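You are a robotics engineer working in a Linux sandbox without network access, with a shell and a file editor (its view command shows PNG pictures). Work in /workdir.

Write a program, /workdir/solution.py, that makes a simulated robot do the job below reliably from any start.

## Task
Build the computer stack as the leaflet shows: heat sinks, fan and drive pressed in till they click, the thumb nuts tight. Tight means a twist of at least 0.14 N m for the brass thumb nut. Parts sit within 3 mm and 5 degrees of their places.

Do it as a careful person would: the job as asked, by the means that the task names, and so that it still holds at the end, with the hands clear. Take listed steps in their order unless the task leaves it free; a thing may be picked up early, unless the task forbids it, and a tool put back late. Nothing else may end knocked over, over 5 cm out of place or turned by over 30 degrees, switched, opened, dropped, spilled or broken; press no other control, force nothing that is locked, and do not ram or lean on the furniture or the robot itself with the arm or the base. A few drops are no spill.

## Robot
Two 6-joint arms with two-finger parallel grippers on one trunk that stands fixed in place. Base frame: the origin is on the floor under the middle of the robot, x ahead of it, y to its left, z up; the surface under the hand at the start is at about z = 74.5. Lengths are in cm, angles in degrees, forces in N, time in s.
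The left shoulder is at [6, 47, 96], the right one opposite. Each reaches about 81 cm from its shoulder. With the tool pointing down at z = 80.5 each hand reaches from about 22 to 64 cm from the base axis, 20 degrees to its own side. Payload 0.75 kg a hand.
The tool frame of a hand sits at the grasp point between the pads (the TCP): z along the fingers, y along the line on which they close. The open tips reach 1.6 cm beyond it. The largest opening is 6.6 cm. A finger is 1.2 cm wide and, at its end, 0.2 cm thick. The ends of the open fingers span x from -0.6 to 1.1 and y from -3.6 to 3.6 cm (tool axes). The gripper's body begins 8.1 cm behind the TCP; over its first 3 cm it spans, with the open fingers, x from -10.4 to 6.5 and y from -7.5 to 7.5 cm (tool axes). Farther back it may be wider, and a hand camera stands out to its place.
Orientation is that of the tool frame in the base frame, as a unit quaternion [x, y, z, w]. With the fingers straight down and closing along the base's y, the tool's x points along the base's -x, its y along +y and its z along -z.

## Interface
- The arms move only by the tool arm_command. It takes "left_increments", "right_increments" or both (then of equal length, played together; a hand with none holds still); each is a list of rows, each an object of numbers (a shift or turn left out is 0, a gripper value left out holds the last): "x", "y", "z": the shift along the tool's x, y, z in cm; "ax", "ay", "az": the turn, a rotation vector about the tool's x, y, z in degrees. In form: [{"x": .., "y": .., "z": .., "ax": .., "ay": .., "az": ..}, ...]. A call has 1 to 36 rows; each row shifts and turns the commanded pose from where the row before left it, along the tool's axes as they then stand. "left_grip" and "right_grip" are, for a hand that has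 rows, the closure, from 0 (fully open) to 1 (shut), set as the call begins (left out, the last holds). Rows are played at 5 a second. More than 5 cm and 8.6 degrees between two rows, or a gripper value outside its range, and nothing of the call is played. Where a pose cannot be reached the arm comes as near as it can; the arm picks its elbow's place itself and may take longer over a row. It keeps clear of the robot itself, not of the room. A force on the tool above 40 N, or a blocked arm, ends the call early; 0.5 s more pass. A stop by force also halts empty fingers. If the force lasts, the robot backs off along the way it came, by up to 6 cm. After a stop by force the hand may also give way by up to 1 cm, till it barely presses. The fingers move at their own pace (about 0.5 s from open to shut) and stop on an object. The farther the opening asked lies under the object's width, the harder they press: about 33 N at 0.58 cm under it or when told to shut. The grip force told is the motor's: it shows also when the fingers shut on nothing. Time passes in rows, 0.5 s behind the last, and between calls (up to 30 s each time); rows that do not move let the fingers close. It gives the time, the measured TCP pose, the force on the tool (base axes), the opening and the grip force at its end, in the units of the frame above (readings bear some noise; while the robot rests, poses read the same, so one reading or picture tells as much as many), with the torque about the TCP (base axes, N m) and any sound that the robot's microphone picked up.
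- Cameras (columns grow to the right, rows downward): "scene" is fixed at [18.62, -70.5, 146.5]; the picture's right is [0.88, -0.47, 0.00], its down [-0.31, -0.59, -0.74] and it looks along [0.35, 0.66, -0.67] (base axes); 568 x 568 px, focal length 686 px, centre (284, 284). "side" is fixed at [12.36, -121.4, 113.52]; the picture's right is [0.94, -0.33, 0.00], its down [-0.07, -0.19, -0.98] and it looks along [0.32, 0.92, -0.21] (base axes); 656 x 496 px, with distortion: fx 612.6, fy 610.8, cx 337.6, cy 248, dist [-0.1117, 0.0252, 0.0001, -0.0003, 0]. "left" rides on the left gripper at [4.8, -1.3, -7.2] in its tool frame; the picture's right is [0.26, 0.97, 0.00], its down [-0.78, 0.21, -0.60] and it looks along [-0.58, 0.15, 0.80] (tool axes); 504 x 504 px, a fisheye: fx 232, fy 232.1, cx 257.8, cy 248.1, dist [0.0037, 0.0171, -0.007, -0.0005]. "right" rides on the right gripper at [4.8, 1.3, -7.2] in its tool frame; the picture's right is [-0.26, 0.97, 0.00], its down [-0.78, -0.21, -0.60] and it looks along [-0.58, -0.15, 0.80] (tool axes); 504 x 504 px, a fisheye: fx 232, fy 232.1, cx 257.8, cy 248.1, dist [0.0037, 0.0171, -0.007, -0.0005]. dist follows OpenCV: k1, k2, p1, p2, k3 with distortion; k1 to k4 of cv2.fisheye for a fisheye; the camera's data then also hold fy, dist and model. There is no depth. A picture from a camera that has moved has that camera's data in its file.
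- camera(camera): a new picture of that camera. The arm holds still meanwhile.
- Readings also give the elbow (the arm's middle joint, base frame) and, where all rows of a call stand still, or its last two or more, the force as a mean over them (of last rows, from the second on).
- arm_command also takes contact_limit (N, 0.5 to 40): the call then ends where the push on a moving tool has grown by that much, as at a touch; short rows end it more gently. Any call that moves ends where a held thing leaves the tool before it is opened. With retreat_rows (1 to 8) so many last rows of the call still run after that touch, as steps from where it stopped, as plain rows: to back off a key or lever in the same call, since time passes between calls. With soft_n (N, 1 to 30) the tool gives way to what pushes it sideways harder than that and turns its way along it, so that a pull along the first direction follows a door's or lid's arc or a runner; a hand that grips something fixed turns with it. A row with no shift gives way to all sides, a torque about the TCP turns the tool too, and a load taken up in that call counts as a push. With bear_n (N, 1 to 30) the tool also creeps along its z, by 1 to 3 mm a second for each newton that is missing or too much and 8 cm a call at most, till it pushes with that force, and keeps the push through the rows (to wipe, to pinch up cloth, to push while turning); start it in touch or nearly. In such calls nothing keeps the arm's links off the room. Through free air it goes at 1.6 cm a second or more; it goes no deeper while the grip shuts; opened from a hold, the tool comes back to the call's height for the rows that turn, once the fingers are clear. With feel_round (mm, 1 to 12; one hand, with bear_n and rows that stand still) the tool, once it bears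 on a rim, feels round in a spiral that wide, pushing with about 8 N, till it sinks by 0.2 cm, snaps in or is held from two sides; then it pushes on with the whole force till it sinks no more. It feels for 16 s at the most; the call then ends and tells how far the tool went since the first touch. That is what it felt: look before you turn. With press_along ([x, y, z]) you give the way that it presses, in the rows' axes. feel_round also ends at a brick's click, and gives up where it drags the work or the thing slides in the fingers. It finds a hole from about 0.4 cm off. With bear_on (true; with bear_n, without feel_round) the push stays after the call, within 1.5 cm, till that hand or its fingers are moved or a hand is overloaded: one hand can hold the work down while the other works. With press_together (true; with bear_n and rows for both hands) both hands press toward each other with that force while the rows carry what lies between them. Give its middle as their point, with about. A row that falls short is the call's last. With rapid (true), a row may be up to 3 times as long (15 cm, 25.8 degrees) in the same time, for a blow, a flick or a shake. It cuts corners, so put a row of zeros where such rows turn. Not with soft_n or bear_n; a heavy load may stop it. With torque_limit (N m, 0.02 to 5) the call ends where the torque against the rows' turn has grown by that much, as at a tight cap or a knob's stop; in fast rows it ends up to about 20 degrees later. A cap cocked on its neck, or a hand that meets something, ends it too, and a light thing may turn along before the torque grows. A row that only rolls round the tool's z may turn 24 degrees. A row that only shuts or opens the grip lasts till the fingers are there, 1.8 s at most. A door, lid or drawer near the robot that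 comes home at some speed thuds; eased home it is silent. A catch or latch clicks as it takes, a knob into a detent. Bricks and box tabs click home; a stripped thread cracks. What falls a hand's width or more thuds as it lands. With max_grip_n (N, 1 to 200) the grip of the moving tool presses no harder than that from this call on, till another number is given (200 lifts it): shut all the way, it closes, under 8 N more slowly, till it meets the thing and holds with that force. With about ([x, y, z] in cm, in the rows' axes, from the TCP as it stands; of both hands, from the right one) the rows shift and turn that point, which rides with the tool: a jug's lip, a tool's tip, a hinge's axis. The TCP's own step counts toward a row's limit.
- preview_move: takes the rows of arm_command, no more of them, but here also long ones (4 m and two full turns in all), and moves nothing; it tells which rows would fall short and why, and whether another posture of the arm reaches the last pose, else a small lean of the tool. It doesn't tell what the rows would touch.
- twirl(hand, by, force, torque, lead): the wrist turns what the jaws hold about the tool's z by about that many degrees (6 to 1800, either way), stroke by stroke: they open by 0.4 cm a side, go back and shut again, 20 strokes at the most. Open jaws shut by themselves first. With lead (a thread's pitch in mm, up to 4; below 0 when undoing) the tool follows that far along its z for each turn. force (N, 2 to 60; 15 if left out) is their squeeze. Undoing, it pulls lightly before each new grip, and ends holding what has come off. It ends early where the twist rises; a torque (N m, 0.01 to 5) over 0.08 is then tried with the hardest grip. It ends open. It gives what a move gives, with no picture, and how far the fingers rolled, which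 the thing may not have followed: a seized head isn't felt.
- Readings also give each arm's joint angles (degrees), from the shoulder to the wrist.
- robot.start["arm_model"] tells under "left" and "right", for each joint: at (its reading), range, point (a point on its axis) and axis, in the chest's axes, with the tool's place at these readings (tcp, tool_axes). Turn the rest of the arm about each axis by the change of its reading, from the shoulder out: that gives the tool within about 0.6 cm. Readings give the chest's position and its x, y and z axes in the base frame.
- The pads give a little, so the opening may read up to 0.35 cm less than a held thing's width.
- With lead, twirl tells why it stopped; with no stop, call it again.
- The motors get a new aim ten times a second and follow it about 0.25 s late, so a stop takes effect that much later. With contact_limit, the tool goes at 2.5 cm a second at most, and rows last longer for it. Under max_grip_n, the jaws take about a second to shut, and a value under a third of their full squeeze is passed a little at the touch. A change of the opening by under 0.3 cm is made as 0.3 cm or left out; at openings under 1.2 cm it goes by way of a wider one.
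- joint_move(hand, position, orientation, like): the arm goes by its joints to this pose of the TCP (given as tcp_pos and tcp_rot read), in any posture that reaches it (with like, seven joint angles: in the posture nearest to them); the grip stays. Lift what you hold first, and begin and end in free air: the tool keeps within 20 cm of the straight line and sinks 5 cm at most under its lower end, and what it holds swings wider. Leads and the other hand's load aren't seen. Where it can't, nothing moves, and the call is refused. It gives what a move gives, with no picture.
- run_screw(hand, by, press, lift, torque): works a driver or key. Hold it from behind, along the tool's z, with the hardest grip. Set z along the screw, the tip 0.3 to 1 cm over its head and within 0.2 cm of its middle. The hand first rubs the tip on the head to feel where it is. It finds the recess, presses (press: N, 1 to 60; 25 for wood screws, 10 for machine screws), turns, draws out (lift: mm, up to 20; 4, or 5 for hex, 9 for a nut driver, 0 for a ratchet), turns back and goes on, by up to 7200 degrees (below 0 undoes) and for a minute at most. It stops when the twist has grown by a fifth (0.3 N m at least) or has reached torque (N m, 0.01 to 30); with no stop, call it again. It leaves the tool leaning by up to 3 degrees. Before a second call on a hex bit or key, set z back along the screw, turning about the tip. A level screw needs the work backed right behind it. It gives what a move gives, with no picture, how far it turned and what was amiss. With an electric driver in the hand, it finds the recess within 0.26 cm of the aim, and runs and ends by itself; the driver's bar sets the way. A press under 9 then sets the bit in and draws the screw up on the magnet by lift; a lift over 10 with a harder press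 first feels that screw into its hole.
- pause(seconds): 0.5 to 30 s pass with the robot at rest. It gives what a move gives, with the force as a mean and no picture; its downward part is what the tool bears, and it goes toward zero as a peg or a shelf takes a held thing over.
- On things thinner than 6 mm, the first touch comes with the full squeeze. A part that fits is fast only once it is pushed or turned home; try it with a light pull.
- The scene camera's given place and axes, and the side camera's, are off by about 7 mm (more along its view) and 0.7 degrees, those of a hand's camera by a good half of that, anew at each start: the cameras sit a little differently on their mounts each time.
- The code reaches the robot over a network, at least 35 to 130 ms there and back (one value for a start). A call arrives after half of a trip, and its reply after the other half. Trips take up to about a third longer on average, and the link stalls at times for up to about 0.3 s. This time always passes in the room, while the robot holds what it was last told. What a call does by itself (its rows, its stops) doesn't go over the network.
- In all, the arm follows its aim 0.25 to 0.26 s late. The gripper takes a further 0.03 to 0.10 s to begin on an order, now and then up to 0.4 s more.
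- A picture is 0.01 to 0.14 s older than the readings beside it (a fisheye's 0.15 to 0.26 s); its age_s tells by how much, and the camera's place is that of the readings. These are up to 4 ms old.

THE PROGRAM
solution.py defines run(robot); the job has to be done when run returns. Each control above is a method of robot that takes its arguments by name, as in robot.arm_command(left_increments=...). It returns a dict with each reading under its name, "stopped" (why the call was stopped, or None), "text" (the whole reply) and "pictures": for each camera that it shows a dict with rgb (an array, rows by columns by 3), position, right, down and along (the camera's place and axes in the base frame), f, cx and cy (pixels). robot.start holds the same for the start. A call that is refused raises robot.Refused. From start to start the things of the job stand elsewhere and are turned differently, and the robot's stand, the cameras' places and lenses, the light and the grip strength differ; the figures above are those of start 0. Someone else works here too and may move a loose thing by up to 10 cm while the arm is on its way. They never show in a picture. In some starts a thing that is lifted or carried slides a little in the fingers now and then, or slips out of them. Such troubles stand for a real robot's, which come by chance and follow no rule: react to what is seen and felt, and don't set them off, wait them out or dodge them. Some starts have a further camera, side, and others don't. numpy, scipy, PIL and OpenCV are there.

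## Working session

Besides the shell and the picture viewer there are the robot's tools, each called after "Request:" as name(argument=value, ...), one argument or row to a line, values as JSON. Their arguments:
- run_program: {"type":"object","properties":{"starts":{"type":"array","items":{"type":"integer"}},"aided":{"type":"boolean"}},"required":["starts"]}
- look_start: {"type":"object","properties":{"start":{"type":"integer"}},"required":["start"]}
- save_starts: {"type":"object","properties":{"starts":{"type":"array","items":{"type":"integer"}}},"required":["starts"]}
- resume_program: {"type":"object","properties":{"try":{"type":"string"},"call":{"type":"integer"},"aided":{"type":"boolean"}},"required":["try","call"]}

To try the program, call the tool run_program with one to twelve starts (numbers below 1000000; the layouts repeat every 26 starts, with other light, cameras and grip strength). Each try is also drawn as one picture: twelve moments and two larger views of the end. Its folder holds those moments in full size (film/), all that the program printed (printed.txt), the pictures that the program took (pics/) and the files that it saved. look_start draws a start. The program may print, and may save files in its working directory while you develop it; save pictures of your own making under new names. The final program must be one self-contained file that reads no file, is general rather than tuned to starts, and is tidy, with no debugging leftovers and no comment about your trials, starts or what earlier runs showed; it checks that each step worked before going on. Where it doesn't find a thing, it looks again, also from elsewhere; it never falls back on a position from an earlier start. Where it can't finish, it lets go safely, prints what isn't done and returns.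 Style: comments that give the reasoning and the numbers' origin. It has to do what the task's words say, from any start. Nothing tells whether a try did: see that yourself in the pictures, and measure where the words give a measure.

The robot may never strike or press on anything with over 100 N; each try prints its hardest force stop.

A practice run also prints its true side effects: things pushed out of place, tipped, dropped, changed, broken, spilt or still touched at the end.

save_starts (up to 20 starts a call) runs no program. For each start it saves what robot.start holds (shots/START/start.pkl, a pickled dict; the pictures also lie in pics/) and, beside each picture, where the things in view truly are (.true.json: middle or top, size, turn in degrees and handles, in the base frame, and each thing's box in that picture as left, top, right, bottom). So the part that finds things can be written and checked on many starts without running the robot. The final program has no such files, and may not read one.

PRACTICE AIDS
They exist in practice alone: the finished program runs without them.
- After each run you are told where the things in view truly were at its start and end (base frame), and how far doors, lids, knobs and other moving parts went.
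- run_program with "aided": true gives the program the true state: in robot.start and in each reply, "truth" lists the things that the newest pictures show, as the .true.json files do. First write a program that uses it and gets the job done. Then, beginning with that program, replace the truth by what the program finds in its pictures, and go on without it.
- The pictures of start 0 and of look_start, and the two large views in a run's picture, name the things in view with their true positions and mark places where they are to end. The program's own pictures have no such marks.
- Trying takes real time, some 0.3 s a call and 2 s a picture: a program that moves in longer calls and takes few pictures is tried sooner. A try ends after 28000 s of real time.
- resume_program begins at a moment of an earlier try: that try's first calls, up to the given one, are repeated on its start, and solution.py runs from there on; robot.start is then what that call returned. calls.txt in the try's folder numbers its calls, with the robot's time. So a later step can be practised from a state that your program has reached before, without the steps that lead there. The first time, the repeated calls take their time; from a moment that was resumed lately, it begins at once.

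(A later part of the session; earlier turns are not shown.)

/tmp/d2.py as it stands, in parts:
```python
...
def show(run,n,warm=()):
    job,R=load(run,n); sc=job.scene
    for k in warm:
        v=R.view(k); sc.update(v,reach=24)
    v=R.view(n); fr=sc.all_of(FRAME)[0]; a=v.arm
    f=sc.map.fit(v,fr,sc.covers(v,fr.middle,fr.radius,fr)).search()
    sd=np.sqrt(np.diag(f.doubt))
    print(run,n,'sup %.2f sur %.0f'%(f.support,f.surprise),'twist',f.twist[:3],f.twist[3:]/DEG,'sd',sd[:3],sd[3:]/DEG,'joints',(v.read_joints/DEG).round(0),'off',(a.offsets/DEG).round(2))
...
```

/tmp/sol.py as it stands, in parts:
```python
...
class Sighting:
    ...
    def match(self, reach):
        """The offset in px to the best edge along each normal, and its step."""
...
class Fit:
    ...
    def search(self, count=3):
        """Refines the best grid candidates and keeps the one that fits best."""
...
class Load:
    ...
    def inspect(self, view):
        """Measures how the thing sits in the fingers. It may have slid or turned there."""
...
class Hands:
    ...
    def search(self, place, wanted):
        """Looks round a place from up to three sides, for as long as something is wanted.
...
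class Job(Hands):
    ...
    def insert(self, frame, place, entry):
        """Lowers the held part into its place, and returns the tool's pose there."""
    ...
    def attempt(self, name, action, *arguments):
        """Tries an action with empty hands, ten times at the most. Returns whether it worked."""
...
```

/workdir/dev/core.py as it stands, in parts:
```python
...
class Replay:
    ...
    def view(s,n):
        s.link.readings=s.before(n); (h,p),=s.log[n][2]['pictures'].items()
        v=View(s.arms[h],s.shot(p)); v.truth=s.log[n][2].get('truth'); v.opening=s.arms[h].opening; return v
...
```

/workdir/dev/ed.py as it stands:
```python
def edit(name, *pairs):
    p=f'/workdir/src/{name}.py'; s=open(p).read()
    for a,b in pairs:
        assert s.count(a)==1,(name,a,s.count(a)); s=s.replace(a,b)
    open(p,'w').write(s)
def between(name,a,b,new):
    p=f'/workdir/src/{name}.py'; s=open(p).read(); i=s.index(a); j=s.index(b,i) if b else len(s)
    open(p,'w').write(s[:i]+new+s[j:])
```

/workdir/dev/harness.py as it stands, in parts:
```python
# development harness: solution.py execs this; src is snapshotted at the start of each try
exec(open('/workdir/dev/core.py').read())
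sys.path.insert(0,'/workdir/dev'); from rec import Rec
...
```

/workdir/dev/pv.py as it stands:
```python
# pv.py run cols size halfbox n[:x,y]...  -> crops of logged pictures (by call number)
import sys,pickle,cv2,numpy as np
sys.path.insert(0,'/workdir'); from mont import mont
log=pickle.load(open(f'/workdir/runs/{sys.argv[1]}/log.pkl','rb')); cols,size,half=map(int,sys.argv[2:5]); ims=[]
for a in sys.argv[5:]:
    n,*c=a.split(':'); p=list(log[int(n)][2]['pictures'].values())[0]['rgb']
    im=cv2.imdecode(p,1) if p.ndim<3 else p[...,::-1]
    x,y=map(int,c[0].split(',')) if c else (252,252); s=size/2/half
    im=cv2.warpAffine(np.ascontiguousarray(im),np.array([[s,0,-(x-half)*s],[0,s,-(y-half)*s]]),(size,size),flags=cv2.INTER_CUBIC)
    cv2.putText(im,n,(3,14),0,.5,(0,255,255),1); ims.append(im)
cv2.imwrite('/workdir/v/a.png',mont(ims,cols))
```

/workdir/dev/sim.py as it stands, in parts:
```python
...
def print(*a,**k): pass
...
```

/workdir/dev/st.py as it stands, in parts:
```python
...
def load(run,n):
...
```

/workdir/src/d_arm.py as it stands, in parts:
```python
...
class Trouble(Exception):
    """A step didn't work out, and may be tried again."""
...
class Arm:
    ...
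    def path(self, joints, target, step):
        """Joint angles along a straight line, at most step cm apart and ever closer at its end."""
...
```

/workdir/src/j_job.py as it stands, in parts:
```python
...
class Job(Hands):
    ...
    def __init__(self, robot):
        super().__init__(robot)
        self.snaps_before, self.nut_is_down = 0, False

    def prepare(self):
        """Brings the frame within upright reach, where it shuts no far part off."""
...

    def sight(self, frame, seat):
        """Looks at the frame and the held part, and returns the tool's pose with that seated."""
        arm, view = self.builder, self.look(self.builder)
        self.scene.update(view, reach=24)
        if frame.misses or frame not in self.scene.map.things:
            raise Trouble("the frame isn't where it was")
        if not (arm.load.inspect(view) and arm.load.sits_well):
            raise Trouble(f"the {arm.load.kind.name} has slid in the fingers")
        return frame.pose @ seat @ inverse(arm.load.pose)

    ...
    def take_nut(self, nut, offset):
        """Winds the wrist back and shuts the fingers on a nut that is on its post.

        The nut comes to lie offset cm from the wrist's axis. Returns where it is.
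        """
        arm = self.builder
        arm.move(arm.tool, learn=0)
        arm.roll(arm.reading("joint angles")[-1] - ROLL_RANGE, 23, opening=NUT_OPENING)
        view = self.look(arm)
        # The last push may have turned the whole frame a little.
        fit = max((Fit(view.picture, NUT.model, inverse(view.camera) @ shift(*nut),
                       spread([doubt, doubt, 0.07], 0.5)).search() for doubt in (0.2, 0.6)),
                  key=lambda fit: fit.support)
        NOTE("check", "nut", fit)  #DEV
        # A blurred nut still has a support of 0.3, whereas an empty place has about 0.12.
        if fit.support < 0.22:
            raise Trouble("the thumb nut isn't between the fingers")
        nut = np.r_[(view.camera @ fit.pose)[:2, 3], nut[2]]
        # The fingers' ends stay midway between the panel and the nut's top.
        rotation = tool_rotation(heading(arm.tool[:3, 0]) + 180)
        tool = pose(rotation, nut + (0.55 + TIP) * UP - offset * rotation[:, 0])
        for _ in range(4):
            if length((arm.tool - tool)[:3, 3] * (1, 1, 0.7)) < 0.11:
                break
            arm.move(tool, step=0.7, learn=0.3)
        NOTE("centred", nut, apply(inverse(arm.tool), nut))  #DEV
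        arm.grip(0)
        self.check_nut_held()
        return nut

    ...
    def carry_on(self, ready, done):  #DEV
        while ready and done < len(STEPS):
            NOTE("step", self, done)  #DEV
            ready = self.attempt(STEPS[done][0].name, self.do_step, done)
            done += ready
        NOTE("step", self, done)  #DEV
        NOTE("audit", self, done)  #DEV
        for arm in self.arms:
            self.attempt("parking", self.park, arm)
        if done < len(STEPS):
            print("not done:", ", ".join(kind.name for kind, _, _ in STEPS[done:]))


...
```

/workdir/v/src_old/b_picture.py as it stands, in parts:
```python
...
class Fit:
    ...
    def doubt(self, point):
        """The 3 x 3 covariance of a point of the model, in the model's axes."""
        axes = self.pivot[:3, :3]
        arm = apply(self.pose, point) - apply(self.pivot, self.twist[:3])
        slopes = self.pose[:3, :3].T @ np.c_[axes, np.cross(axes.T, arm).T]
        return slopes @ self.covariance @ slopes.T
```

View /workdir/v/a.png

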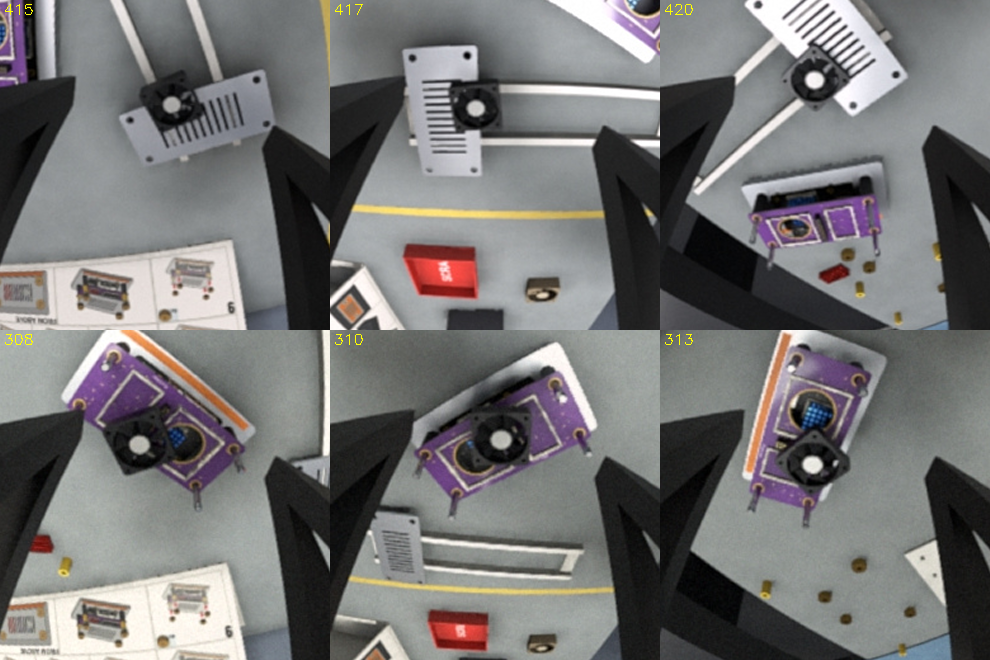

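```bash
cd /workdir && python - <<'E'
import cv2,glob,numpy as np
fs=[f for f in sorted(glob.glob('/workdir/runs/043_start148/fits/*_load_thumbnut.jpg')) if int(f.split('/')[-1][:4]) in (817,819,821,835,839,857,900,973)]
ims=[cv2.resize(cv2.imread(f),(290,290)) for f in fs]
cv2.imwrite('/workdir/v/a.png',np.vstack([np.hstack(ims[:4]),np.hstack(ims[4:8])]))
E
```

```text
(no output)
```

View /workdir/v/a.png

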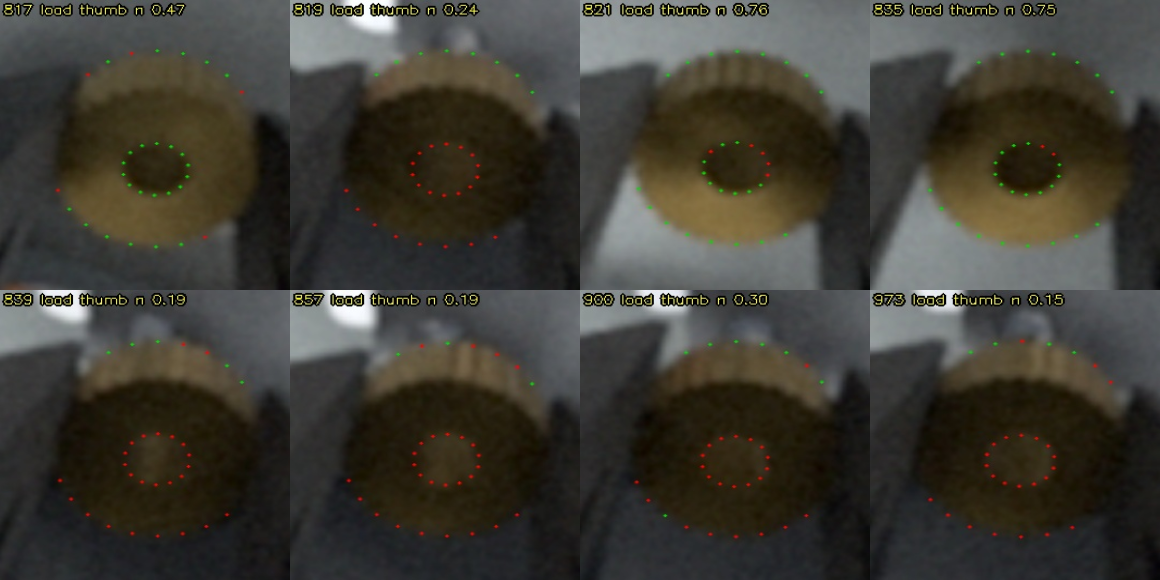

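```bash
cd /workdir && python - <<'E'
import glob,re,numpy as np,collections
D=collections.defaultdict(list)
for f in sorted(glob.glob('runs/0[34][0-9]_*/notes.txt')):
    if int(f[5:8])<36: continue
    for l in open(f):
        m=re.match(r'(\d+) t\d+ (check|load) (.*?) sup ([\d.]+) exp (\d+)',l)
        if m: D[m[2],m[3]].append((float(m[4]),f[5:-10],int(m[1])))
for k,v in sorted(D.items()):
    s=np.array([x[0] for x in v]); print(k,len(s),np.percentile(s,[0.2,1,5,50]).round(2),[x for x in sorted(v)[:3]])
E
```

```text
('check', 'add-on board') 55 [0.68 0.7  0.72 0.79] [(0.68, '036_start99', 419), (0.72, '038_start108', 364), (0.72, '040_start123', 332)]
('check', 'drive') 54 [0.68 0.7  0.74 0.87] [(0.68, '043_start151', 412), (0.72, '041_start133', 367), (0.73, '041_start133', 378)]
('check', 'fan') 65 [0.52 0.53 0.53 0.69] [(0.52, '036_start90', 406), (0.53, '036_start90', 445), (0.53, '036_start90', 545)]
('check', 'large heat sink') 61 [0.39 0.43 0.65 0.8 ] [(0.38, '036_start95', 133), (0.46, '036_start95', 143), (0.61, '042_start142', 123)]
('check', 'long spacer') 223 [0.54 0.61 0.68 0.8 ] [(0.5, '041_start125', 223), (0.6, '038_start111', 360), (0.61, '036_start90', 224)]
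('check', 'main board') 63 [0.67 0.7  0.74 0.82] [(0.66, '036_start92', 54), (0.72, '040_start123', 84), (0.72, '042_start144', 57)]
('check', 'nut') 1807 [0.35 0.4  0.47 0.67] [(0.25, '038_start110', 1157), (0.26, '040_start123', 965), (0.33, '042_start143', 1380)]
('check', 'short spacer') 201 [0.34 0.38 0.45 0.61] [(0.33, '042_start142', 883), (0.36, '043_start146', 478), (0.38, '043_start147', 513)]
('check', 'small heat sink') 78 [0.55 0.57 0.64 0.83] [(0.54, '036_start94', 224), (0.58, '042_start139', 168), (0.6, '043_start151', 138)]
('check', 'thumb nut') 404 [0.37 0.43 0.53 0.7 ] [(0.32, '036_start99', 1265), (0.38, '036_start91', 854), (0.39, '036_start99', 1122)]
('check', 'top panel') 50 [0.85 0.85 0.87 0.95] [(0.85, '041_start125', 579), (0.86, '040_start123', 673), (0.87, '043_start148', 684)]
('load', 'add-on board') 173 [0.66 0.66 0.69 0.73] [(0.66, '040_start118', 330), (0.66, '041_start124', 391), (0.66, '043_start146', 366)]
('load', 'drive') 296 [0.45 0.53 0.61 0.78] [(0.44, '043_start146', 418), (0.46, '043_start156', 407), (0.5, '043_start156', 409)]
('load', 'fan') 396 [0.29 0.48 0.52 0.82] [(0.27, '037_start91', 235), (0.29, '037_start91', 228), (0.3, '037_start91', 226)]
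('load', 'large heat sink') 314 [0.18 0.45 0.54 0.74] [(0.17, '036_start91', 99), (0.18, '036_start91', 97), (0.4, '041_start124', 74)]
('load', 'long spacer') 892 [0.39 0.5  0.58 0.71] [(0.36, '036_start92', 317), (0.37, '036_start92', 312), (0.39, '036_start92', 293)]
('load', 'main board') 205 [0.59 0.6  0.62 0.71] [(0.59, '038_start108', 77), (0.6, '042_start140', 64), (0.6, '043_start146', 41)]
('load', 'short spacer') 784 [0.44 0.46 0.51 0.68] [(0.42, '043_start151', 467), (0.44, '043_start145', 438), (0.44, '043_start151', 506)]
('load', 'small heat sink') 352 [0.3  0.39 0.47 0.75] [(0.26, '038_start103', 291), (0.32, '040_start126', 107), (0.38, '038_start103', 342)]
('load', 'thumb nut') 1023 [0.19 0.37 0.51 0.71] [(0.15, '043_start148', 973), (0.19, '043_start148', 839), (0.19, '043_start148', 857)]
('load', 'top panel') 155 [0.5  0.52 0.59 0.68] [(0.5, '043_start151', 585), (0.51, '041_start125', 567), (0.53, '041_start125', 570)]
```

```bash
cd /workdir && cat src/b_picture.py | sed -n 1,400p
```

```text
# ---------------------------------------------------------------------------
# Pictures and the fitting of edge models
# ---------------------------------------------------------------------------

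class Picture:
    """One camera picture, with its lens and the pixels that show the room."""

    rays_of_lens = {}

    def __init__(self, shot):
        self.rgb = np.asarray(shot["rgb"], np.float32)
        self.focal = np.array([shot["f"], shot.get("fy", shot["f"])])
        self.centre = np.array([shot["cx"], shot["cy"]])
        self.fisheye = shot.get("model") == "fisheye"
        self.dist = np.asarray(shot.get("dist", np.zeros(5)), float)
        axes = np.array([shot["right"], shot["down"], shot["along"]]).T
        self.told = pose(Rotation.from_matrix(axes).as_matrix(), shot["position"])
        self.smooth = cv2.GaussianBlur(self.rgb, (0, 0), 0.6)
        self.gradients = {}
        self.free = np.zeros(self.rgb.shape[:2], np.uint8)
        self.free[3:-3, 3:-3] = 1
        if self.fisheye:
            # The lens's image circle has a radius of a little over 260 px.
            rows, columns = np.indices(self.free.shape)
            self.free[np.hypot(columns - self.centre[0], rows - self.centre[1]) > 254] = 0

    def _bend(self, angle):
        square, k = angle * angle, self.dist
        if self.fisheye:
            return 1 + square * (k[0] + square * (k[1] + square * (k[2] + square * k[3])))
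        return 1 + square * (k[0] + square * (k[1] + square * k[4]))

    def project(self, points):
        """Pixels of points given in the camera's axes."""
        across = np.hypot(points[..., 0], points[..., 1]) + 1e-9
        angle = np.minimum(np.arctan2(across, points[..., 2]), 1.6 if self.fisheye else 0.9)
        if not self.fisheye:
            angle = np.tan(angle)
        scale = angle * self._bend(angle) / across
        return points[..., :2] * scale[..., None] * self.focal + self.centre

    def rays(self, pixels):
        """Unit rays of pixels in the camera's axes."""
        flat = (np.asarray(pixels, float) - self.centre) / self.focal
        radius = np.hypot(flat[..., 0], flat[..., 1]) + 1e-9
        angle = radius
        for _ in range(8):
            angle = radius / self._bend(angle)
        if not self.fisheye:
            angle = np.arctan(angle)
        return np.concatenate([flat * (np.sin(angle) / radius)[..., None],
                               np.cos(angle)[..., None]], -1)

    def all_rays(self):
        lens = (*self.focal, *self.centre)
        if lens not in self.rays_of_lens:
            self.rays_of_lens[lens] = self.rays(np.indices(self.free.shape)[::-1].T.swapaxes(0, 1))
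        return self.rays_of_lens[lens]

    def is_free(self, pixels):
        height, width = self.free.shape
        return self.free[np.clip(np.rint(pixels[..., 1]), 0, height - 1).astype(int),
                         np.clip(np.rint(pixels[..., 0]), 0, width - 1).astype(int)] > 0

    def cover(self, outline, margin=0):
        """Marks what lies in and near a polygon of pixels as hidden."""
        outline = np.rint(outline).astype(np.int32)
        cv2.fillPoly(self.free, [outline], 0)
        if margin:
            cv2.polylines(self.free, [outline], True, 0, 2 * margin)

    def colours(self, pixels):
        """Interpolated colours at a two-dimensional array of pixels."""
        return cv2.remap(self.smooth, pixels.astype(np.float32), None, cv2.INTER_CUBIC,
                         borderMode=cv2.BORDER_REPLICATE)

    def gradient(self, look):
        """The steps over 2 px of a look's mix of colours, as complex numbers."""
        if look not in self.gradients:
            mix = np.float32(look if any(look) else 0.7 * BRIGHT)
            blurred = cv2.GaussianBlur(self.rgb @ mix, (0, 0), 1.0)
            right, down = (cv2.Sobel(blurred, -1, *order, scale=0.25) * self.free
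                           for order in ((1, 0), (0, 1)))
            self.gradients[look] = (right + 1j * down).astype(np.complex64)
        return self.gradients[look]


# How the colour steps across an edge, going inward: weights of red, green and
# blue. EITHER takes any step.
BRIGHT = np.array([1, 1, 1]) / 3
DARK = -BRIGHT
WARM = np.array([0.55, 0.05, -0.6])
YELLOW = np.array([0.3, 0.3, -0.6])
PURPLE = np.array([0.4, -0.9, 0.5])
RED = np.array([0.6, -0.35, -0.25])
BLUE = np.array([-0.6, 0, 0.6])
BRASS = WARM + DARK / 2
EITHER = np.zeros(3)


class Model:
    """A thing's markings, its outlines and its solids, as points along edges.

    A marking's point has a tangent, a direction into the face whose look is
    known, that look, and a weight. Ridges and rods show only where they form
    the outline. The solids hide what lies behind them.
    """

    def __init__(self, step=0.25):
        self.step = step
        self.points = np.zeros((0, 13))
        self.ridges = np.zeros((0, 16))
        self.rods = np.zeros((0, 9))
        self.solids = np.zeros((0, 7))

    def _add(self, points, tangents, inward, look, weight):
        block = np.zeros((len(points), 13))
        block[:, 0:3], block[:, 3:6], block[:, 6:9] = points, tangents, inward
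        block[:, 9:12], block[:, 12] = look, weight
        self.points = np.vstack([self.points, block])

    def line(self, a, b, inward, look, weight=1.0, count=None):
        a, b = np.array(a, float), np.array(b, float)
        count = count or max(2, round(length(b - a) / self.step))
        along = (np.arange(count) + 0.5)[:, None] / count
        self._add(a + along * (b - a), unit(b - a), inward, look, weight)

    def rectangle(self, x, y, z, half_x, half_y, look, corner=0.08, weight=1.0):
        for side in (-1, 1):
            self.line((x - half_x + corner, y + side * half_y, z),
                      (x + half_x - corner, y + side * half_y, z), (0, -side, 0), look, weight)
            self.line((x + side * half_x, y - half_y + corner, z),
                      (x + side * half_x, y + half_y - corner, z), (-side, 0, 0), look, weight)

    def circle(self, x, y, z, radius, look, count=16, weight=1.0):
        angles = np.arange(count) * 2 * np.pi / count
        outward = np.c_[np.cos(angles), np.sin(angles), np.zeros(count)]
        self._add(outward * radius + (x, y, z), np.cross(UP, outward), -outward, look, weight)

    def rod(self, x, y, low, high, radius, look, count=8, weight=1.0):
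        for z in low + (np.arange(count) + 0.5) / count * (high - low):
            for side in (-1, 1):
                self.rods = np.vstack([self.rods, [x, y, z, radius, side, *look, weight]])

    def _ridge(self, points, normal, other_normal, look):
        block = np.ones((len(points), 16))
        block[:, 0:3], block[:, 3:6] = points, unit(np.cross(normal, other_normal))
        block[:, 6:9], block[:, 9:12], block[:, 12:15] = normal, other_normal, look
        self.ridges = np.vstack([self.ridges, block])

    def box(self, half_x, half_y, height, look, corner=0.0, teeth=(0, 0)):
        """A block on the origin with its outline.

        Its upright edges may be rounded, and the edges of its top along x and y may
        be the tips of so many pins or fins, each 0.2 cm wide.
        """
        half, axes = np.array([half_x, half_y, height / 2]), np.eye(3)
        for along, first, second in ((0, 1, 2), (1, 0, 2), (2, 0, 1))[:2 if corner else 3]:
            for a, b in product((axes[first], -axes[first]), (axes[second], -axes[second])):
                count = max(2, round(2 * half[along] / self.step))
                run = np.linspace(-1, 1, count) * (half[along] - corner - 0.1)
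                if b[2] > 0 and teeth[along]:
                    run = np.linspace(run[0], run[-1], teeth[along]).repeat(2)
                self._ridge(run[:, None] * axes[along] + (a + b + UP) * half, a, b, look)
        self.block(0, 0, 0, height, half_x, half_y)

    def tube(self, radius, bore, height, look, end_looks, bore_weight=0.7):
        angles = np.arange(24) * np.pi / 12
        outward = np.c_[np.cos(angles), np.sin(angles), np.zeros(24)]
        for z, normal, end in zip((0, height), (-UP, UP), end_looks):
            self._ridge(outward * radius + z * UP, outward, normal, end)
            self.circle(0, 0, z, bore, DARK, count=14, weight=bore_weight)
        self.rod(0, 0, 0.1, height - 0.1, radius, look, count=round(height / self.step))
        self.drum(0, 0, 0, height, radius)

    def block(self, x, y, low, high, half_x, half_y):
        self.solids = np.vstack([self.solids, [x, y, low, high, half_x, half_y, 0]])

    def drum(self, x, y, low, high, radius):
        self.solids = np.vstack([self.solids, [x, y, low, high, radius, radius, 1]])

    def include(self, other, x=0.0, y=0.0, z=0.0, weight=1.0):
        """Adds another model at an offset; with weight 0 it only hides."""
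        self.solids = np.vstack([self.solids, other.solids + [x, y, z, z, 0, 0, 0]])
        if weight:
            for name in ("points", "ridges", "rods"):
                more = getattr(other, name).copy()
                more[:, :3] += x, y, z
                more[:, -1] *= weight
                setattr(self, name, np.vstack([getattr(self, name), more]))

    def corners(self):
        """For each solid, points whose convex hull it is."""
        square = np.array([(-1, -1), (1, -1), (1, 1), (-1, 1)])
        ring = np.c_[np.cos(np.arange(12) * np.pi / 6), np.sin(np.arange(12) * np.pi / 6)]
        for x, y, low, high, half_x, half_y, is_round in self.solids:
            rim = (ring if is_round else square) * (half_x, half_y) + (x, y)
            yield np.vstack([np.c_[rim, np.full(len(rim), z)] for z in (low, high)])

    def hides(self, points, eye, swell=-0.02):
        """Which points the solids (grown by swell) hide from the eye."""
        if not len(self.solids):
            return np.zeros(len(points), bool)
        x, y, low, high, half_x, half_y, is_round = self.solids.T
        start = points[:, None] - np.c_[x, y, (low + high) / 2]
        way = (eye - points + 1e-9)[:, None]
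        half = np.c_[half_x, half_y, (high - low) / 2] + swell
        first, second = (-half - start) / way, (half - start) / way
        enter = np.minimum(first, second).max(-1)
        leave = np.maximum(first, second).min(-1)
        square = (way[..., :2] ** 2).sum(-1)
        nearest = -(start[..., :2] * way[..., :2]).sum(-1) / square
        room = half[:, 0] ** 2 - (start[..., :2] ** 2).sum(-1) + nearest ** 2 * square
        chord = np.where(room > 0, np.sqrt(np.abs(room) / square), -1)
        enter = np.where(is_round, np.maximum(enter, nearest - chord), enter)
        leave = np.where(is_round, np.minimum(leave, nearest + chord), leave)
        return ((leave > enter) & (leave > 0) & (enter < 1)).any(1)

    def holds(self, point):
        """Whether a point lies within one of the solids."""
        return self.hides(point[None], point + 0.01)[0]

    def all_edges(self, eye):
        rods = self.rods
        toward = np.c_[eye[:2] - rods[:, :2], np.zeros(len(rods))]
        sine = np.minimum(rods[:, 3:4] / (np.linalg.norm(toward, axis=1)[:, None] + 1e-9), 1)
        outward = unit(toward) * sine + (np.cross(UP, unit(toward)) * rods[:, 4:5]
                                         * np.sqrt(1 - sine ** 2))
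        outline = np.c_[rods[:, :3] + outward * rods[:, 3:4], np.tile(UP, (len(rods), 1)),
                        -outward, rods[:, 5:9]]
        ridges, view = self.ridges, eye - self.ridges[:, :3]
        turning = (view * ridges[:, 6:9]).sum(1) * (view * ridges[:, 9:12]).sum(1) < 0
        return np.vstack([self.points, outline,
                          np.c_[ridges[:, :6], -ridges[:, 6:9] - ridges[:, 9:12],
                                ridges[:, 12:15], ridges[:, 15] * turning]])


class Sighting:
    """The edges of a model that a picture should show at a given pose."""

    def __init__(self, picture, model, in_camera, covers=()):
        edges = model.all_edges(inverse(in_camera)[:3, 3])
        points = apply(in_camera, edges[:, :3])
        pixels = picture.project(points)
        along = picture.project(points + 0.01 * edges[:, 3:6] @ in_camera[:3, :3].T) - pixels
        inward = picture.project(points + 0.01 * edges[:, 6:9] @ in_camera[:3, :3].T) - pixels
        normals = unit(along)[:, ::-1] * (-1, 1)
        normals *= np.where((normals * inward).sum(1) < 0, -1, 1)[:, None]
        shown = ~model.hides(edges[:, :3], inverse(in_camera)[:3, 3])
        # An edge that points at the camera (within 12 degrees) has no usable direction.
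        shown &= np.abs((unit(points) * (edges[:, 3:6] @ in_camera[:3, :3].T)).sum(1)) < 0.978
        self.whole = edges[shown, 12].sum()
        shown &= picture.is_free(pixels) & (edges[:, 12] > 0)
        for other, other_in_camera in covers:
            to_other = inverse(other_in_camera)
            shown &= ~other.hides(apply(to_other, points), to_other[:3, 3], swell=0.1)
        self.picture, self.shown = picture, shown
        self.points, self.pixels, self.normals = points[shown], pixels[shown], normals[shown]
        self.looks, self.weights = edges[shown, 9:12], edges[shown, 12]

    def slopes(self, pivot):
        """How the pixels move with a twist along and about the pivot's axes."""
        arm = self.points - pivot[:3, 3]
        moves = [np.broadcast_to(axis, arm.shape) for axis in pivot[:3, :3].T]
        moves += [np.cross(axis, arm) for axis in pivot[:3, :3].T]
        return np.stack([(self.picture.project(self.points + 1e-4 * move) - self.pixels) / 1e-4
                         for move in moves], -1)

    def match(self, reach):
        """The offset in px to the best edge along each normal, and its step."""
        offsets = np.arange(-reach - 1.5, reach + 1.51, 0.5)
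        line = self.pixels[:, None] + offsets[:, None] * self.normals[:, None]
        beside = self.normals[:, None, ::-1] * (-1, 1)
        profile = sum(self.picture.colours(line + k * beside) for k in (-1, 0, 1)) / 3
        changes, either = profile[:, 4:] - profile[:, :-4], ~self.looks.any(1)
        steps = (changes @ self.looks[..., None])[..., 0]
        steps[either] = 0.4 * np.linalg.norm(changes[either], axis=-1)
        offsets, inner = offsets[3:-3], steps[:, 1:-1]
        peaks = (inner >= steps[:, :-2]) & (inner > steps[:, 2:]) & (inner > 0)
        # A near edge is preferred to a stronger one farther off.
        merit = peaks * np.sqrt(np.abs(inner)) * np.exp(-0.5 * (offsets / reach) ** 2)
        best, each = merit.argmax(1), np.arange(len(merit))
        before, top, after = (steps[each, best + k] for k in range(3))
        fine = 0.25 * (after - before) / np.maximum(2 * top - before - after, 1e-6)
        return offsets[best] + np.clip(fine, -0.5, 0.5), top * (merit[each, best] > 0)

    def scores(self, moves):
        """How well the edges agree with the picture after each of many pixel moves.

        A point scores up to 1 where the colour steps across the edge as it
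        should and not along it, so clutter scores little.
        """
        height, width = self.picture.free.shape
        pixels = (self.pixels[:, None] + moves + 0.5).astype(np.int32)
        index = pixels[..., 1].clip(0, height - 1) * width + pixels[..., 0].clip(0, width - 1)
        total = 0
        for look in set(map(tuple, self.looks)):
            chosen = (self.looks == look).all(1)
            normals = (self.normals[chosen] @ (1, -1j)).astype(np.complex64)
            steps = self.picture.gradient(look).take(index[chosen]) * normals[:, None]
            across = np.abs(steps.real) if not any(look) else steps.real
            total += self.weights[chosen] @ (np.maximum(across, 0.3 * across) / (
                np.sqrt(across ** 2 + 4 * steps.imag ** 2) + 8))
        return total


class Fit:
    """A model's pose in a picture, found from a guess and its uncertainty.

    The doubt is the covariance of a twist in the model's own axes.
    """

    def __init__(self, picture, model, guess, doubt, covers=()):
        self.picture, self.model, self.covers = picture, model, covers
        self.guess, self.doubt, self.prior = squared_up(guess), doubt, np.linalg.inv(doubt)
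        self.twist, self.covariance = np.zeros(6), doubt
        self.support = self.found = self.expected = 0.0

    @property
    def pose(self):
        return self.guess @ from_twist(self.twist)

    def sighting(self):
        sighting = Sighting(self.picture, self.model, self.pose, self.covers)
        return sighting, sighting.slopes(self.guess @ shift(*self.twist[:3]))

    def candidates(self, count):
        """The best scores and twists on a grid, some 2 px fine, over the three widest doubts."""
        sighting, slopes = self.sighting()
        if len(slopes) < 6:
            return [(0.0, self.twist)]
        root = np.linalg.cholesky(self.doubt)
        pixel_moves = (slopes @ root).reshape(-1, 6)
        rates, ways = np.linalg.eigh(pixel_moves.T @ pixel_moves / len(slopes))
        halves = np.minimum(np.rint(2.5 * np.sqrt(rates[3:]) / 2.0), (4, 14, 14)).astype(int)
        grid = np.stack(np.meshgrid(*[np.arange(-half, half + 1) * 2.5 / max(half, 1)
                                      for half in halves], indexing="ij"), -1)
        twists = grid.reshape(-1, 3) @ (root @ ways[:, 3:]).T
        scores = np.concatenate([
            sighting.scores((slopes @ part.T).transpose(0, 2, 1))
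            for part in np.array_split(twists, 1 + len(twists) // 1000)]).reshape(grid.shape[:3])
        tops = np.flatnonzero(scores == ndimage.maximum_filter(scores, 3, mode="nearest"))
        return [(scores.flat[top], twists[top])
                for top in tops[np.argsort(-scores.flat[tops])][:count]]

    def refine(self, reaches=(3, 2, 2, 1.5)):
        for reach in reaches:
            sighting, slopes = self.sighting()
            if len(slopes) < 6:
                self.support = self.found = self.expected = 0.0
                return self
            offsets, steps = sighting.match(reach)
            slopes = np.einsum("nk,nkj->nj", sighting.normals, slopes)
            # Steps of under some 6 grey levels drown in the grain. Neighbouring points
            # share their errors, so each counts as if it were good to 0.7 px only.
            trust = sighting.weights * steps ** 2 / (steps ** 2 + 60)
            change = np.zeros(6)
            for width in (reach, reach / 2, max(reach / 4, 0.5)):
                misses = offsets - slopes @ change
                weights = trust / (1 + (misses / width) ** 2) ** 2 / 0.7 ** 2
                information = (slopes.T * weights) @ slopes + self.prior
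                change = np.linalg.solve(
                    information, (slopes.T * weights) @ offsets - self.prior @ self.twist)
            self.twist = self.twist + change
        self.covariance = np.linalg.inv(information)
        self.expected = sighting.weights.sum()
        self.found = trust @ np.exp(-0.5 * ((offsets - slopes @ change) / 0.6) ** 2)
        self.support = self.found / self.expected
        return self

    @property
    def surprise(self):
        """The squared distance from the guess, in standard deviations."""
        return self.twist @ self.prior @ self.twist

    @property
    def merit(self):
        return self.found - 0.25 * self.expected - 0.5 * self.surprise

    def search(self, count=3):
        """Refines the best grid candidates and keeps the one that fits best."""
        results = []
        for _, twist in self.candidates(count):
            self.twist = twist
            self.refine((4, 3, 2))
            results.append((self.merit, self.twist))
        self.twist = max(results, key=lambda result: result[0])[1]
        return self.refine((2, 1.5))
```

```bash
cd /workdir && cat > /tmp/e.py <<'E'
import sys; sys.path.insert(0,'/workdir/dev')
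from ed import *
edit('j_job',("""        self.snaps_before, self.nut_is_down = 0, False

""","""        self.snaps_before, self.nut_is_down, self.doubted = 0, False, False

"""),
("""    def sight(self, frame, seat):""","""    def doubt(self, complaint):
        \"\"\"In deep shadow a part may be where it should and yet not show.

        So for a part that isn't made out, a step is begun anew only once.
        \"\"\"
        if not self.doubted:
            self.doubted = True
            raise Trouble(complaint)

    def sight(self, frame, seat):"""),
("""        if not (arm.load.inspect(view) and arm.load.sits_well):
""","""        if not arm.load.inspect(view):
            self.doubt(f"the {arm.load.kind.name} can't be made out in the fingers")
        if not arm.load.sits_well:
"""),
("""            raise Trouble("the thumb nut isn't between the fingers")
        nut = np.r_[(view.camera @ fit.pose)[:2, 3], nut[2]]
""","""            self.doubt("the thumb nut can't be made out between the fingers")
        else:
            nut = np.r_[(view.camera @ fit.pose)[:2, 3], nut[2]]
"""),
("""            ready = self.attempt(STEPS[done][0].name, self.do_step, done)
""","""            self.doubted = False
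            ready = self.attempt(STEPS[done][0].name, self.do_step, done)
"""))
E
python /tmp/e.py; for r in 149 153 145; do echo == $r; grep -E " (grasp|rest|trouble|step|closed|seat|load|flipped|gap wrench) " runs/043_start$r/notes.txt | grep -B5 -A1 -E "trouble the (thumb|frame)" | cut -c1-130 | head -34; done
```

```text
== 149
691 t1298 step 16
693 t1305 grasp left thumb nut [34.32  3.49 75.07] 0.00 0.03
697 t1312 closed 1.76 1.90 [0.   0.03 0.03][-0.1  0.   0. ] True
699 t1314 load thumb nut sup 0.79 exp 23 sur 1 [-0.08  0.04  0.22][0.5 0.2 0. ] [-0.16  0.02  2.4 ]
699 t1314 seat thumb nut 0.75
702 t1319 trouble the thumb nut slipped out of the fingers
706 t1331 grasp left thumb nut [33.99  3.44 75.1 ] 0.00 0.00
710 t1339 closed 1.76 1.90 [0.04 0.03 0.13][ 0.2 -0.2  0.1] True
712 t1341 load thumb nut sup 0.76 exp 22 sur 1 [-0.11  0.04  0.2 ][ 0.5  0.4 -0. ] [-0.06  0.02  2.37]
712 t1341 seat thumb nut 0.36
715 t1349 trouble the thumb nut slipped out of the fingers
720 t1364 grasp right thumb nut [32.77 -8.36 75.1 ] 6.00 0.01
--
855 t1613 closed 1.76 1.90 [ 0.02 -0.04  0.04][ 0.1  0.1 -0. ] True
857 t1615 load thumb nut sup 0.77 exp 22 sur 1 [-0.09  0.03  0.18][ 0.4 -0.2  0. ] [-0.03  0.02  2.16]
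857 t1615 seat thumb nut 0.26
859 t1620 load thumb nut sup 0.70 exp 22 sur 0 [-0.01  0.01  0.03][0.1 0.1 0. ] [-0.04  0.02  2.19]
861 t1626 load thumb nut sup 0.84 exp 23 sur 0 [-0.03  0.    0.03][0.1 0.2 0. ] [-0.06  0.03  2.22]
917 t1737 trouble the thumb nut slipped out of the fingers
930 t1759 gap wrench [0.13 0.23 0.16 0.2 ] [46.21 20.72 83.24] 1.76
== 153
867 t1528 closed 1.77 1.90 [-0.2  -0.01  0.03][ 0.1 -0.5  0.2] True
869 t1530 load thumb nut sup 0.76 exp 21 sur 1 [-0.2   0.06  0.18][ 0.6 -0.5  0. ] [0.15 0.03 2.39]
869 t1530 seat thumb nut 0.35
871 t1536 load thumb nut sup 0.60 exp 22 sur 0 [0.   0.   0.02][ 0. -0. -0.] [0.15 0.03 2.41]
873 t1542 load thumb nut sup 0.79 exp 21 sur 0 [-0.02  0.    0.02][-0.   0.2  0. ] [0.14 0.04 2.43]
930 t1656 trouble the thumb nut slipped out of the fingers
943 t1680 gap wrench [0.11 0.27] [40.67 25.95 83.5 ] 1.77
== 145
540 t918 load thumb nut sup 0.84 exp 21 sur 0 [0.   0.01 0.  ][ 0.  -0.1 -0. ] [-0.08  0.04  2.36]
543 t928 load thumb nut sup 0.70 exp 22 sur 0 [-0.01  0.02  0.01][ 0.1  0.1 -0. ] [-0.09  0.06  2.37]
613 t1046 gap wrench [0.18 0.16 0.14 0.22] [53.84 21.05 83.49] 1.77
622 t1055 gap wrench [0.21 0.26] [53.41 21.14 83.42] 1.77
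631 t1064 gap wrench [0.19 0.24 0.15 0.09] [53.12 21.01 83.52] 1.77
639 t1081 trouble the frame isn't where it was
651 t1100 gap wrench [0.11 0.23 0.11 0.06] [53.12 21.33 83.41] 1.77
--
911 t1516 gap wrench [0.11 0.14 0.13 0.19] [48.09 23.97 83.65] 1.77
923 t1528 gap wrench [0.17 0.2  0.12 0.14] [47.68 24.24 83.46] 1.77
935 t1540 gap wrench [0.16 0.22 0.18 0.16] [47.54 24.79 83.55] 1.77
944 t1549 gap wrench [0.09 0.2  0.21 0.09] [47.4  24.79 83.49] 1.77
950 t1554 step 18
952 t1563 trouble the thumb nut isn't where it was
958 t1581 trouble the thumb nut isn't where it was
964 t1599 trouble the thumb nut isn't where it was
997 t1692 grasp left thumb nut [60.67 30.64 75.12] 5.50 0.01
```

```bash
cd /workdir && awk '$1>=903 && $1<=919' runs/043_start149/notes.txt | grep -vE " (track|call) " | cut -c1-130; echo;  awk '$1>=918 && $1<=931' runs/043_start153/notes.txt | grep -vE " (track|call) " | cut -c1-130; echo; awk '$1>=950 && $1<=997' runs/043_start145/notes.txt | grep -E "thumb" | cut -c1-130 | head -30
```

```text
903 t1714 move left [ 0.06 -0.13 -0.  ] 0.00 [-9.2, 5.3, 0.4] 2.89
904 t1715 move left [-0.01  0.04 -0.09] 0.00 [6.0, -5.3, -1.2] 2.89
904 t1715 centred [45.62 20.75 81.34] [0.1  0.01 2.1 ]
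906 t1720 gap roll [45.48 20.83 83.36] -159.70 -0.01 1.76
907 t1721 move left [-0.    0.01 -0.02] 0.00 [0.3, -0.5, 0.3] 1.76
909 t1726 check nut sup 0.50 exp 40 sur 0 [ 0.04 -0.01 -0.04][-0.  0. -0.]
910 t1727 move left [ 0.09 -0.04  0.03] 0.00 [-6.3, 4.3, -0.6] 2.85
910 t1727 centred [45.65 20.74 81.29] [-0.03  0.06  2.22]
912 t1732 gap roll [45.64 20.76 83.48] -25.40 -0.03 0.00
913 t1733 move left [-0.01  0.01 -0.01] 0.00 [2.6, -1.3, 2.8] 0.00
915 t1735 move left [-0.12  0.05 -0.34] 0.00 [1.8, -0.6, -5.6] 2.89
917 t1737 trouble the thumb nut slipped out of the fingers
918 t1737 check thumb nut sup 0.74 exp 40 sur 2 [-0.01  0.09 -0.21][-0.3 -0.  -0. ]

919 t1639 gap roll [39.92 26.09 83.48] -159.70 -0.03 1.77
920 t1640 move left [ 0.01 -0.   -0.01] 0.00 [2.9, -1.9, 4.8] 1.77
922 t1644 check nut sup 0.70 exp 40 sur 3 [ 0.04 -0.01 -0.11][-0. -0.  0.]
923 t1645 move left [ 0.02 -0.03 -0.02] 0.00 [-2.7, 1.3, -1.3] 2.85
923 t1645 centred [39.88 26.08 81.28] [ 0.01 -0.01  2.17]
925 t1650 gap roll [40.35 26.95 83.43] -58.20 0.03 0.00
926 t1651 move left [ 0.01 -0.    0.  ] 0.00 [-0.8, 0.5, 0.5] 0.00
928 t1654 move left [-0.17  0.06 -0.06] 0.00 [0.2, -0.9, -6.5] 2.90
930 t1656 trouble the thumb nut slipped out of the fingers
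931 t1656 check thumb nut sup 0.73 exp 40 sur 1 [-0.01 -0.05 -0.13][ 0.3 -0.3 -0. ]

950 t1554 track thumb nut sup 0.82 exp 32 sur 2 True
950 t1554 check thumb nut sup 0.83 exp 30 sur 2 [ 0.04  0.08 -0.2 ][-0.3  0.   0. ]
952 t1563 trouble the thumb nut isn't where it was
956 t1573 track thumb nut sup 0.54 exp 38 sur 2 True
958 t1581 trouble the thumb nut isn't where it was
962 t1591 track thumb nut sup 0.52 exp 40 sur 1 True
964 t1599 trouble the thumb nut isn't where it was
987 t1635 new thumb nut sup 0.79 exp 40 sur 0 0.77 36.09 [60.75 30.69 74.37]
987 t1635 ring thumb nut 0.48
992 t1675 track thumb nut sup 0.59 exp 38 sur 1 True
995 t1688 track thumb nut sup 0.66 exp 36 sur 0 True
997 t1692 track thumb nut sup 0.56 exp 38 sur 1 True
997 t1692 grasp left thumb nut [60.67 30.64 75.12] 5.50 0.01
```

```bash
cd /workdir && awk '$1>=950 && $1<=958' runs/043_start145/notes.txt | cut -c1-130; python dev/pv.py 043_start145 3 380 252 952 956 997 | tail -1
```

```text
950 t1554 track frame sup 0.70 exp 426 sur 9 True
950 t1554 track thumb nut sup 0.82 exp 32 sur 2 True
950 t1554 check thumb nut sup 0.83 exp 30 sur 2 [ 0.04  0.08 -0.2 ][-0.3  0.   0. ]
950 t1554 step 18
951 t1563 move left [-0.05  0.1  -0.13] 0.00 [2.4, 0.1, 4.2] 6.55
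952 t1563 track frame sup 0.70 exp 125 sur 2 True
952 t1563 trouble the thumb nut isn't where it was
953 t1566 move left [-0.06 -0.01 -0.13] 0.00 [14.5, -4.3, -2.2] 6.55
954 t1566 track frame sup 0.75 exp 531 sur 3 True
955 t1573 move left [-1.19  0.44  0.24] 0.00 [-11.8, 3.8, 0.4] 6.55
956 t1573 track frame sup 0.65 exp 772 sur 2 True
956 t1573 track thumb nut sup 0.54 exp 38 sur 2 True
957 t1581 move left [-0.12  0.03  0.19] 0.00 [2.2, -1.1, 3.9] 6.55
958 t1581 track frame sup 0.71 exp 135 sur 1 True
958 t1581 trouble the thumb nut isn't where it was
```

View /workdir/v/a.png

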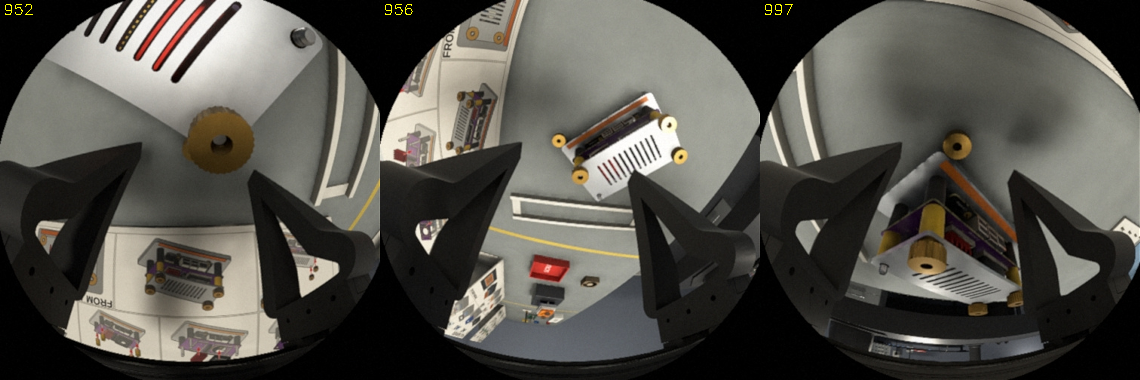

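```bash
cd /workdir && python - <<'E'
import glob,re,numpy as np,collections
rows=[];rises=collections.defaultdict(list); T=collections.Counter(); off=collections.defaultdict(list)
size={'main board':(12.8,6.0),'add-on board':(12.8,5.9),'top panel':(12.8,5.9)}
for f in sorted(glob.glob('runs/0[34][0-9]_*/notes.txt')):
    if int(f[5:8])<38: continue
    w=[]
    for l in open(f):
        m=re.search(r'gap wrench \[(.*?)\]',l)
        if m: w.append(max(map(float,m[1].split())))
        m=re.match(r'(\d+) t\d+ check (.*?) sup ([\d.]+).*\[(.*?)\]\[(.*?)\]',l)
        if m and m[2] in size:
            t=list(map(float,m[4].split())); r=list(map(float,m[5].split()))
            rises[m[2]].append(round(t[2]+np.abs(np.radians([r[1],r[0]]))@np.array(size[m[2]])/2,2))
        elif m: off[m[2]].append(np.abs(list(map(float,m[4].split()))[:2]).max())
        m=re.search(r'trouble (.*)',l)
        if m and int(f[5:8])!=42 and int(f[5:8])!=40: T[m[1]]+=1
    if w: rows.append((round(np.median(w),3),len(w),f[5:-10]))
print(sorted(rows)[:8],sorted(rows)[-2:])
for k,v in rises.items(): print(k,len(v),sorted(v)[-6:])
for k,v in off.items(): print(k,len(v),sorted(v)[-4:])
for k,v in T.most_common(): print(v,k)
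E
```

```text
[(np.float64(0.2), 15, '040_start137'), (np.float64(0.2), 16, '042_start139'), (np.float64(0.21), 16, '042_start143'), (np.float64(0.21), 19, '041_start121'), (np.float64(0.215), 14, '043_start147'), (np.float64(0.22), 12, '038_start105'), (np.float64(0.22), 13, '041_start130'), (np.float64(0.22), 14, '040_start122')] [(np.float64(0.29), 10, '040_start129'), (np.float64(0.29), 10, '041_start127')]
main board 54 [np.float64(0.05), np.float64(0.06), np.float64(0.06), np.float64(0.06), np.float64(0.07), np.float64(0.08)]
add-on board 51 [np.float64(0.01), np.float64(0.01), np.float64(0.01), np.float64(0.01), np.float64(0.02), np.float64(0.05)]
top panel 47 [np.float64(0.03), np.float64(0.03), np.float64(0.04), np.float64(0.04), np.float64(0.04), np.float64(0.06)]
large heat sink 52 [np.float64(0.11), np.float64(0.11), np.float64(0.11), np.float64(0.12)]
small heat sink 51 [np.float64(0.11), np.float64(0.12), np.float64(0.12), np.float64(0.14)]
long spacer 204 [np.float64(0.35), np.float64(0.35), np.float64(0.39), np.float64(0.4)]
fan 48 [np.float64(0.1), np.float64(0.11), np.float64(0.11), np.float64(0.12)]
drive 51 [np.float64(0.2), np.float64(0.28), np.float64(0.28), np.float64(0.29)]
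short spacer 189 [np.float64(0.17), np.float64(0.17), np.float64(0.17), np.float64(0.19)]
thumb nut 376 [np.float64(0.18), np.float64(0.18), np.float64(0.19), np.float64(0.19)]
nut 1694 [np.float64(0.88), np.float64(0.91), np.float64(0.92), np.float64(0.95)]
20 the thumb nut slipped out of the fingers
12 the thumb nut isn't where it was
11 the thumb nut has slid in the fingers
10 the large heat sink slipped out of the fingers
9 the drive can't be reached
9 no fan can be seen
8 no large heat sink can be seen
7 no small heat sink can be seen
6 the small heat sink slipped out of the fingers
6 the large heat sink can't be reached
5 the drive slipped out of the fingers
5 the arm was stopped
4 the fan slipped out of the fingers
4 the fingers missed the long spacer
3 the long spacer has slid in the fingers
3 the short spacer isn't where it was
3 the small heat sink isn't where it was
3 the large heat sink isn't where it was
3 the drive isn't where it was
3 the frame isn't where it was
2 the short spacer can't be reached
2 the drive has slid in the fingers
1 the small heat sink has slid in the fingers
1 the short spacer has slid in the fingers
1 the drive didn't click
1 the large heat sink was in the way
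1 the fan isn't where it was
1 the long spacer doesn't go into its place
1 the main board slipped out of the fingers
1 the drive sits on its socket's rim
1 the short spacer was in the way
1 the main board isn't where it was
1 the long spacer isn't where it was
```

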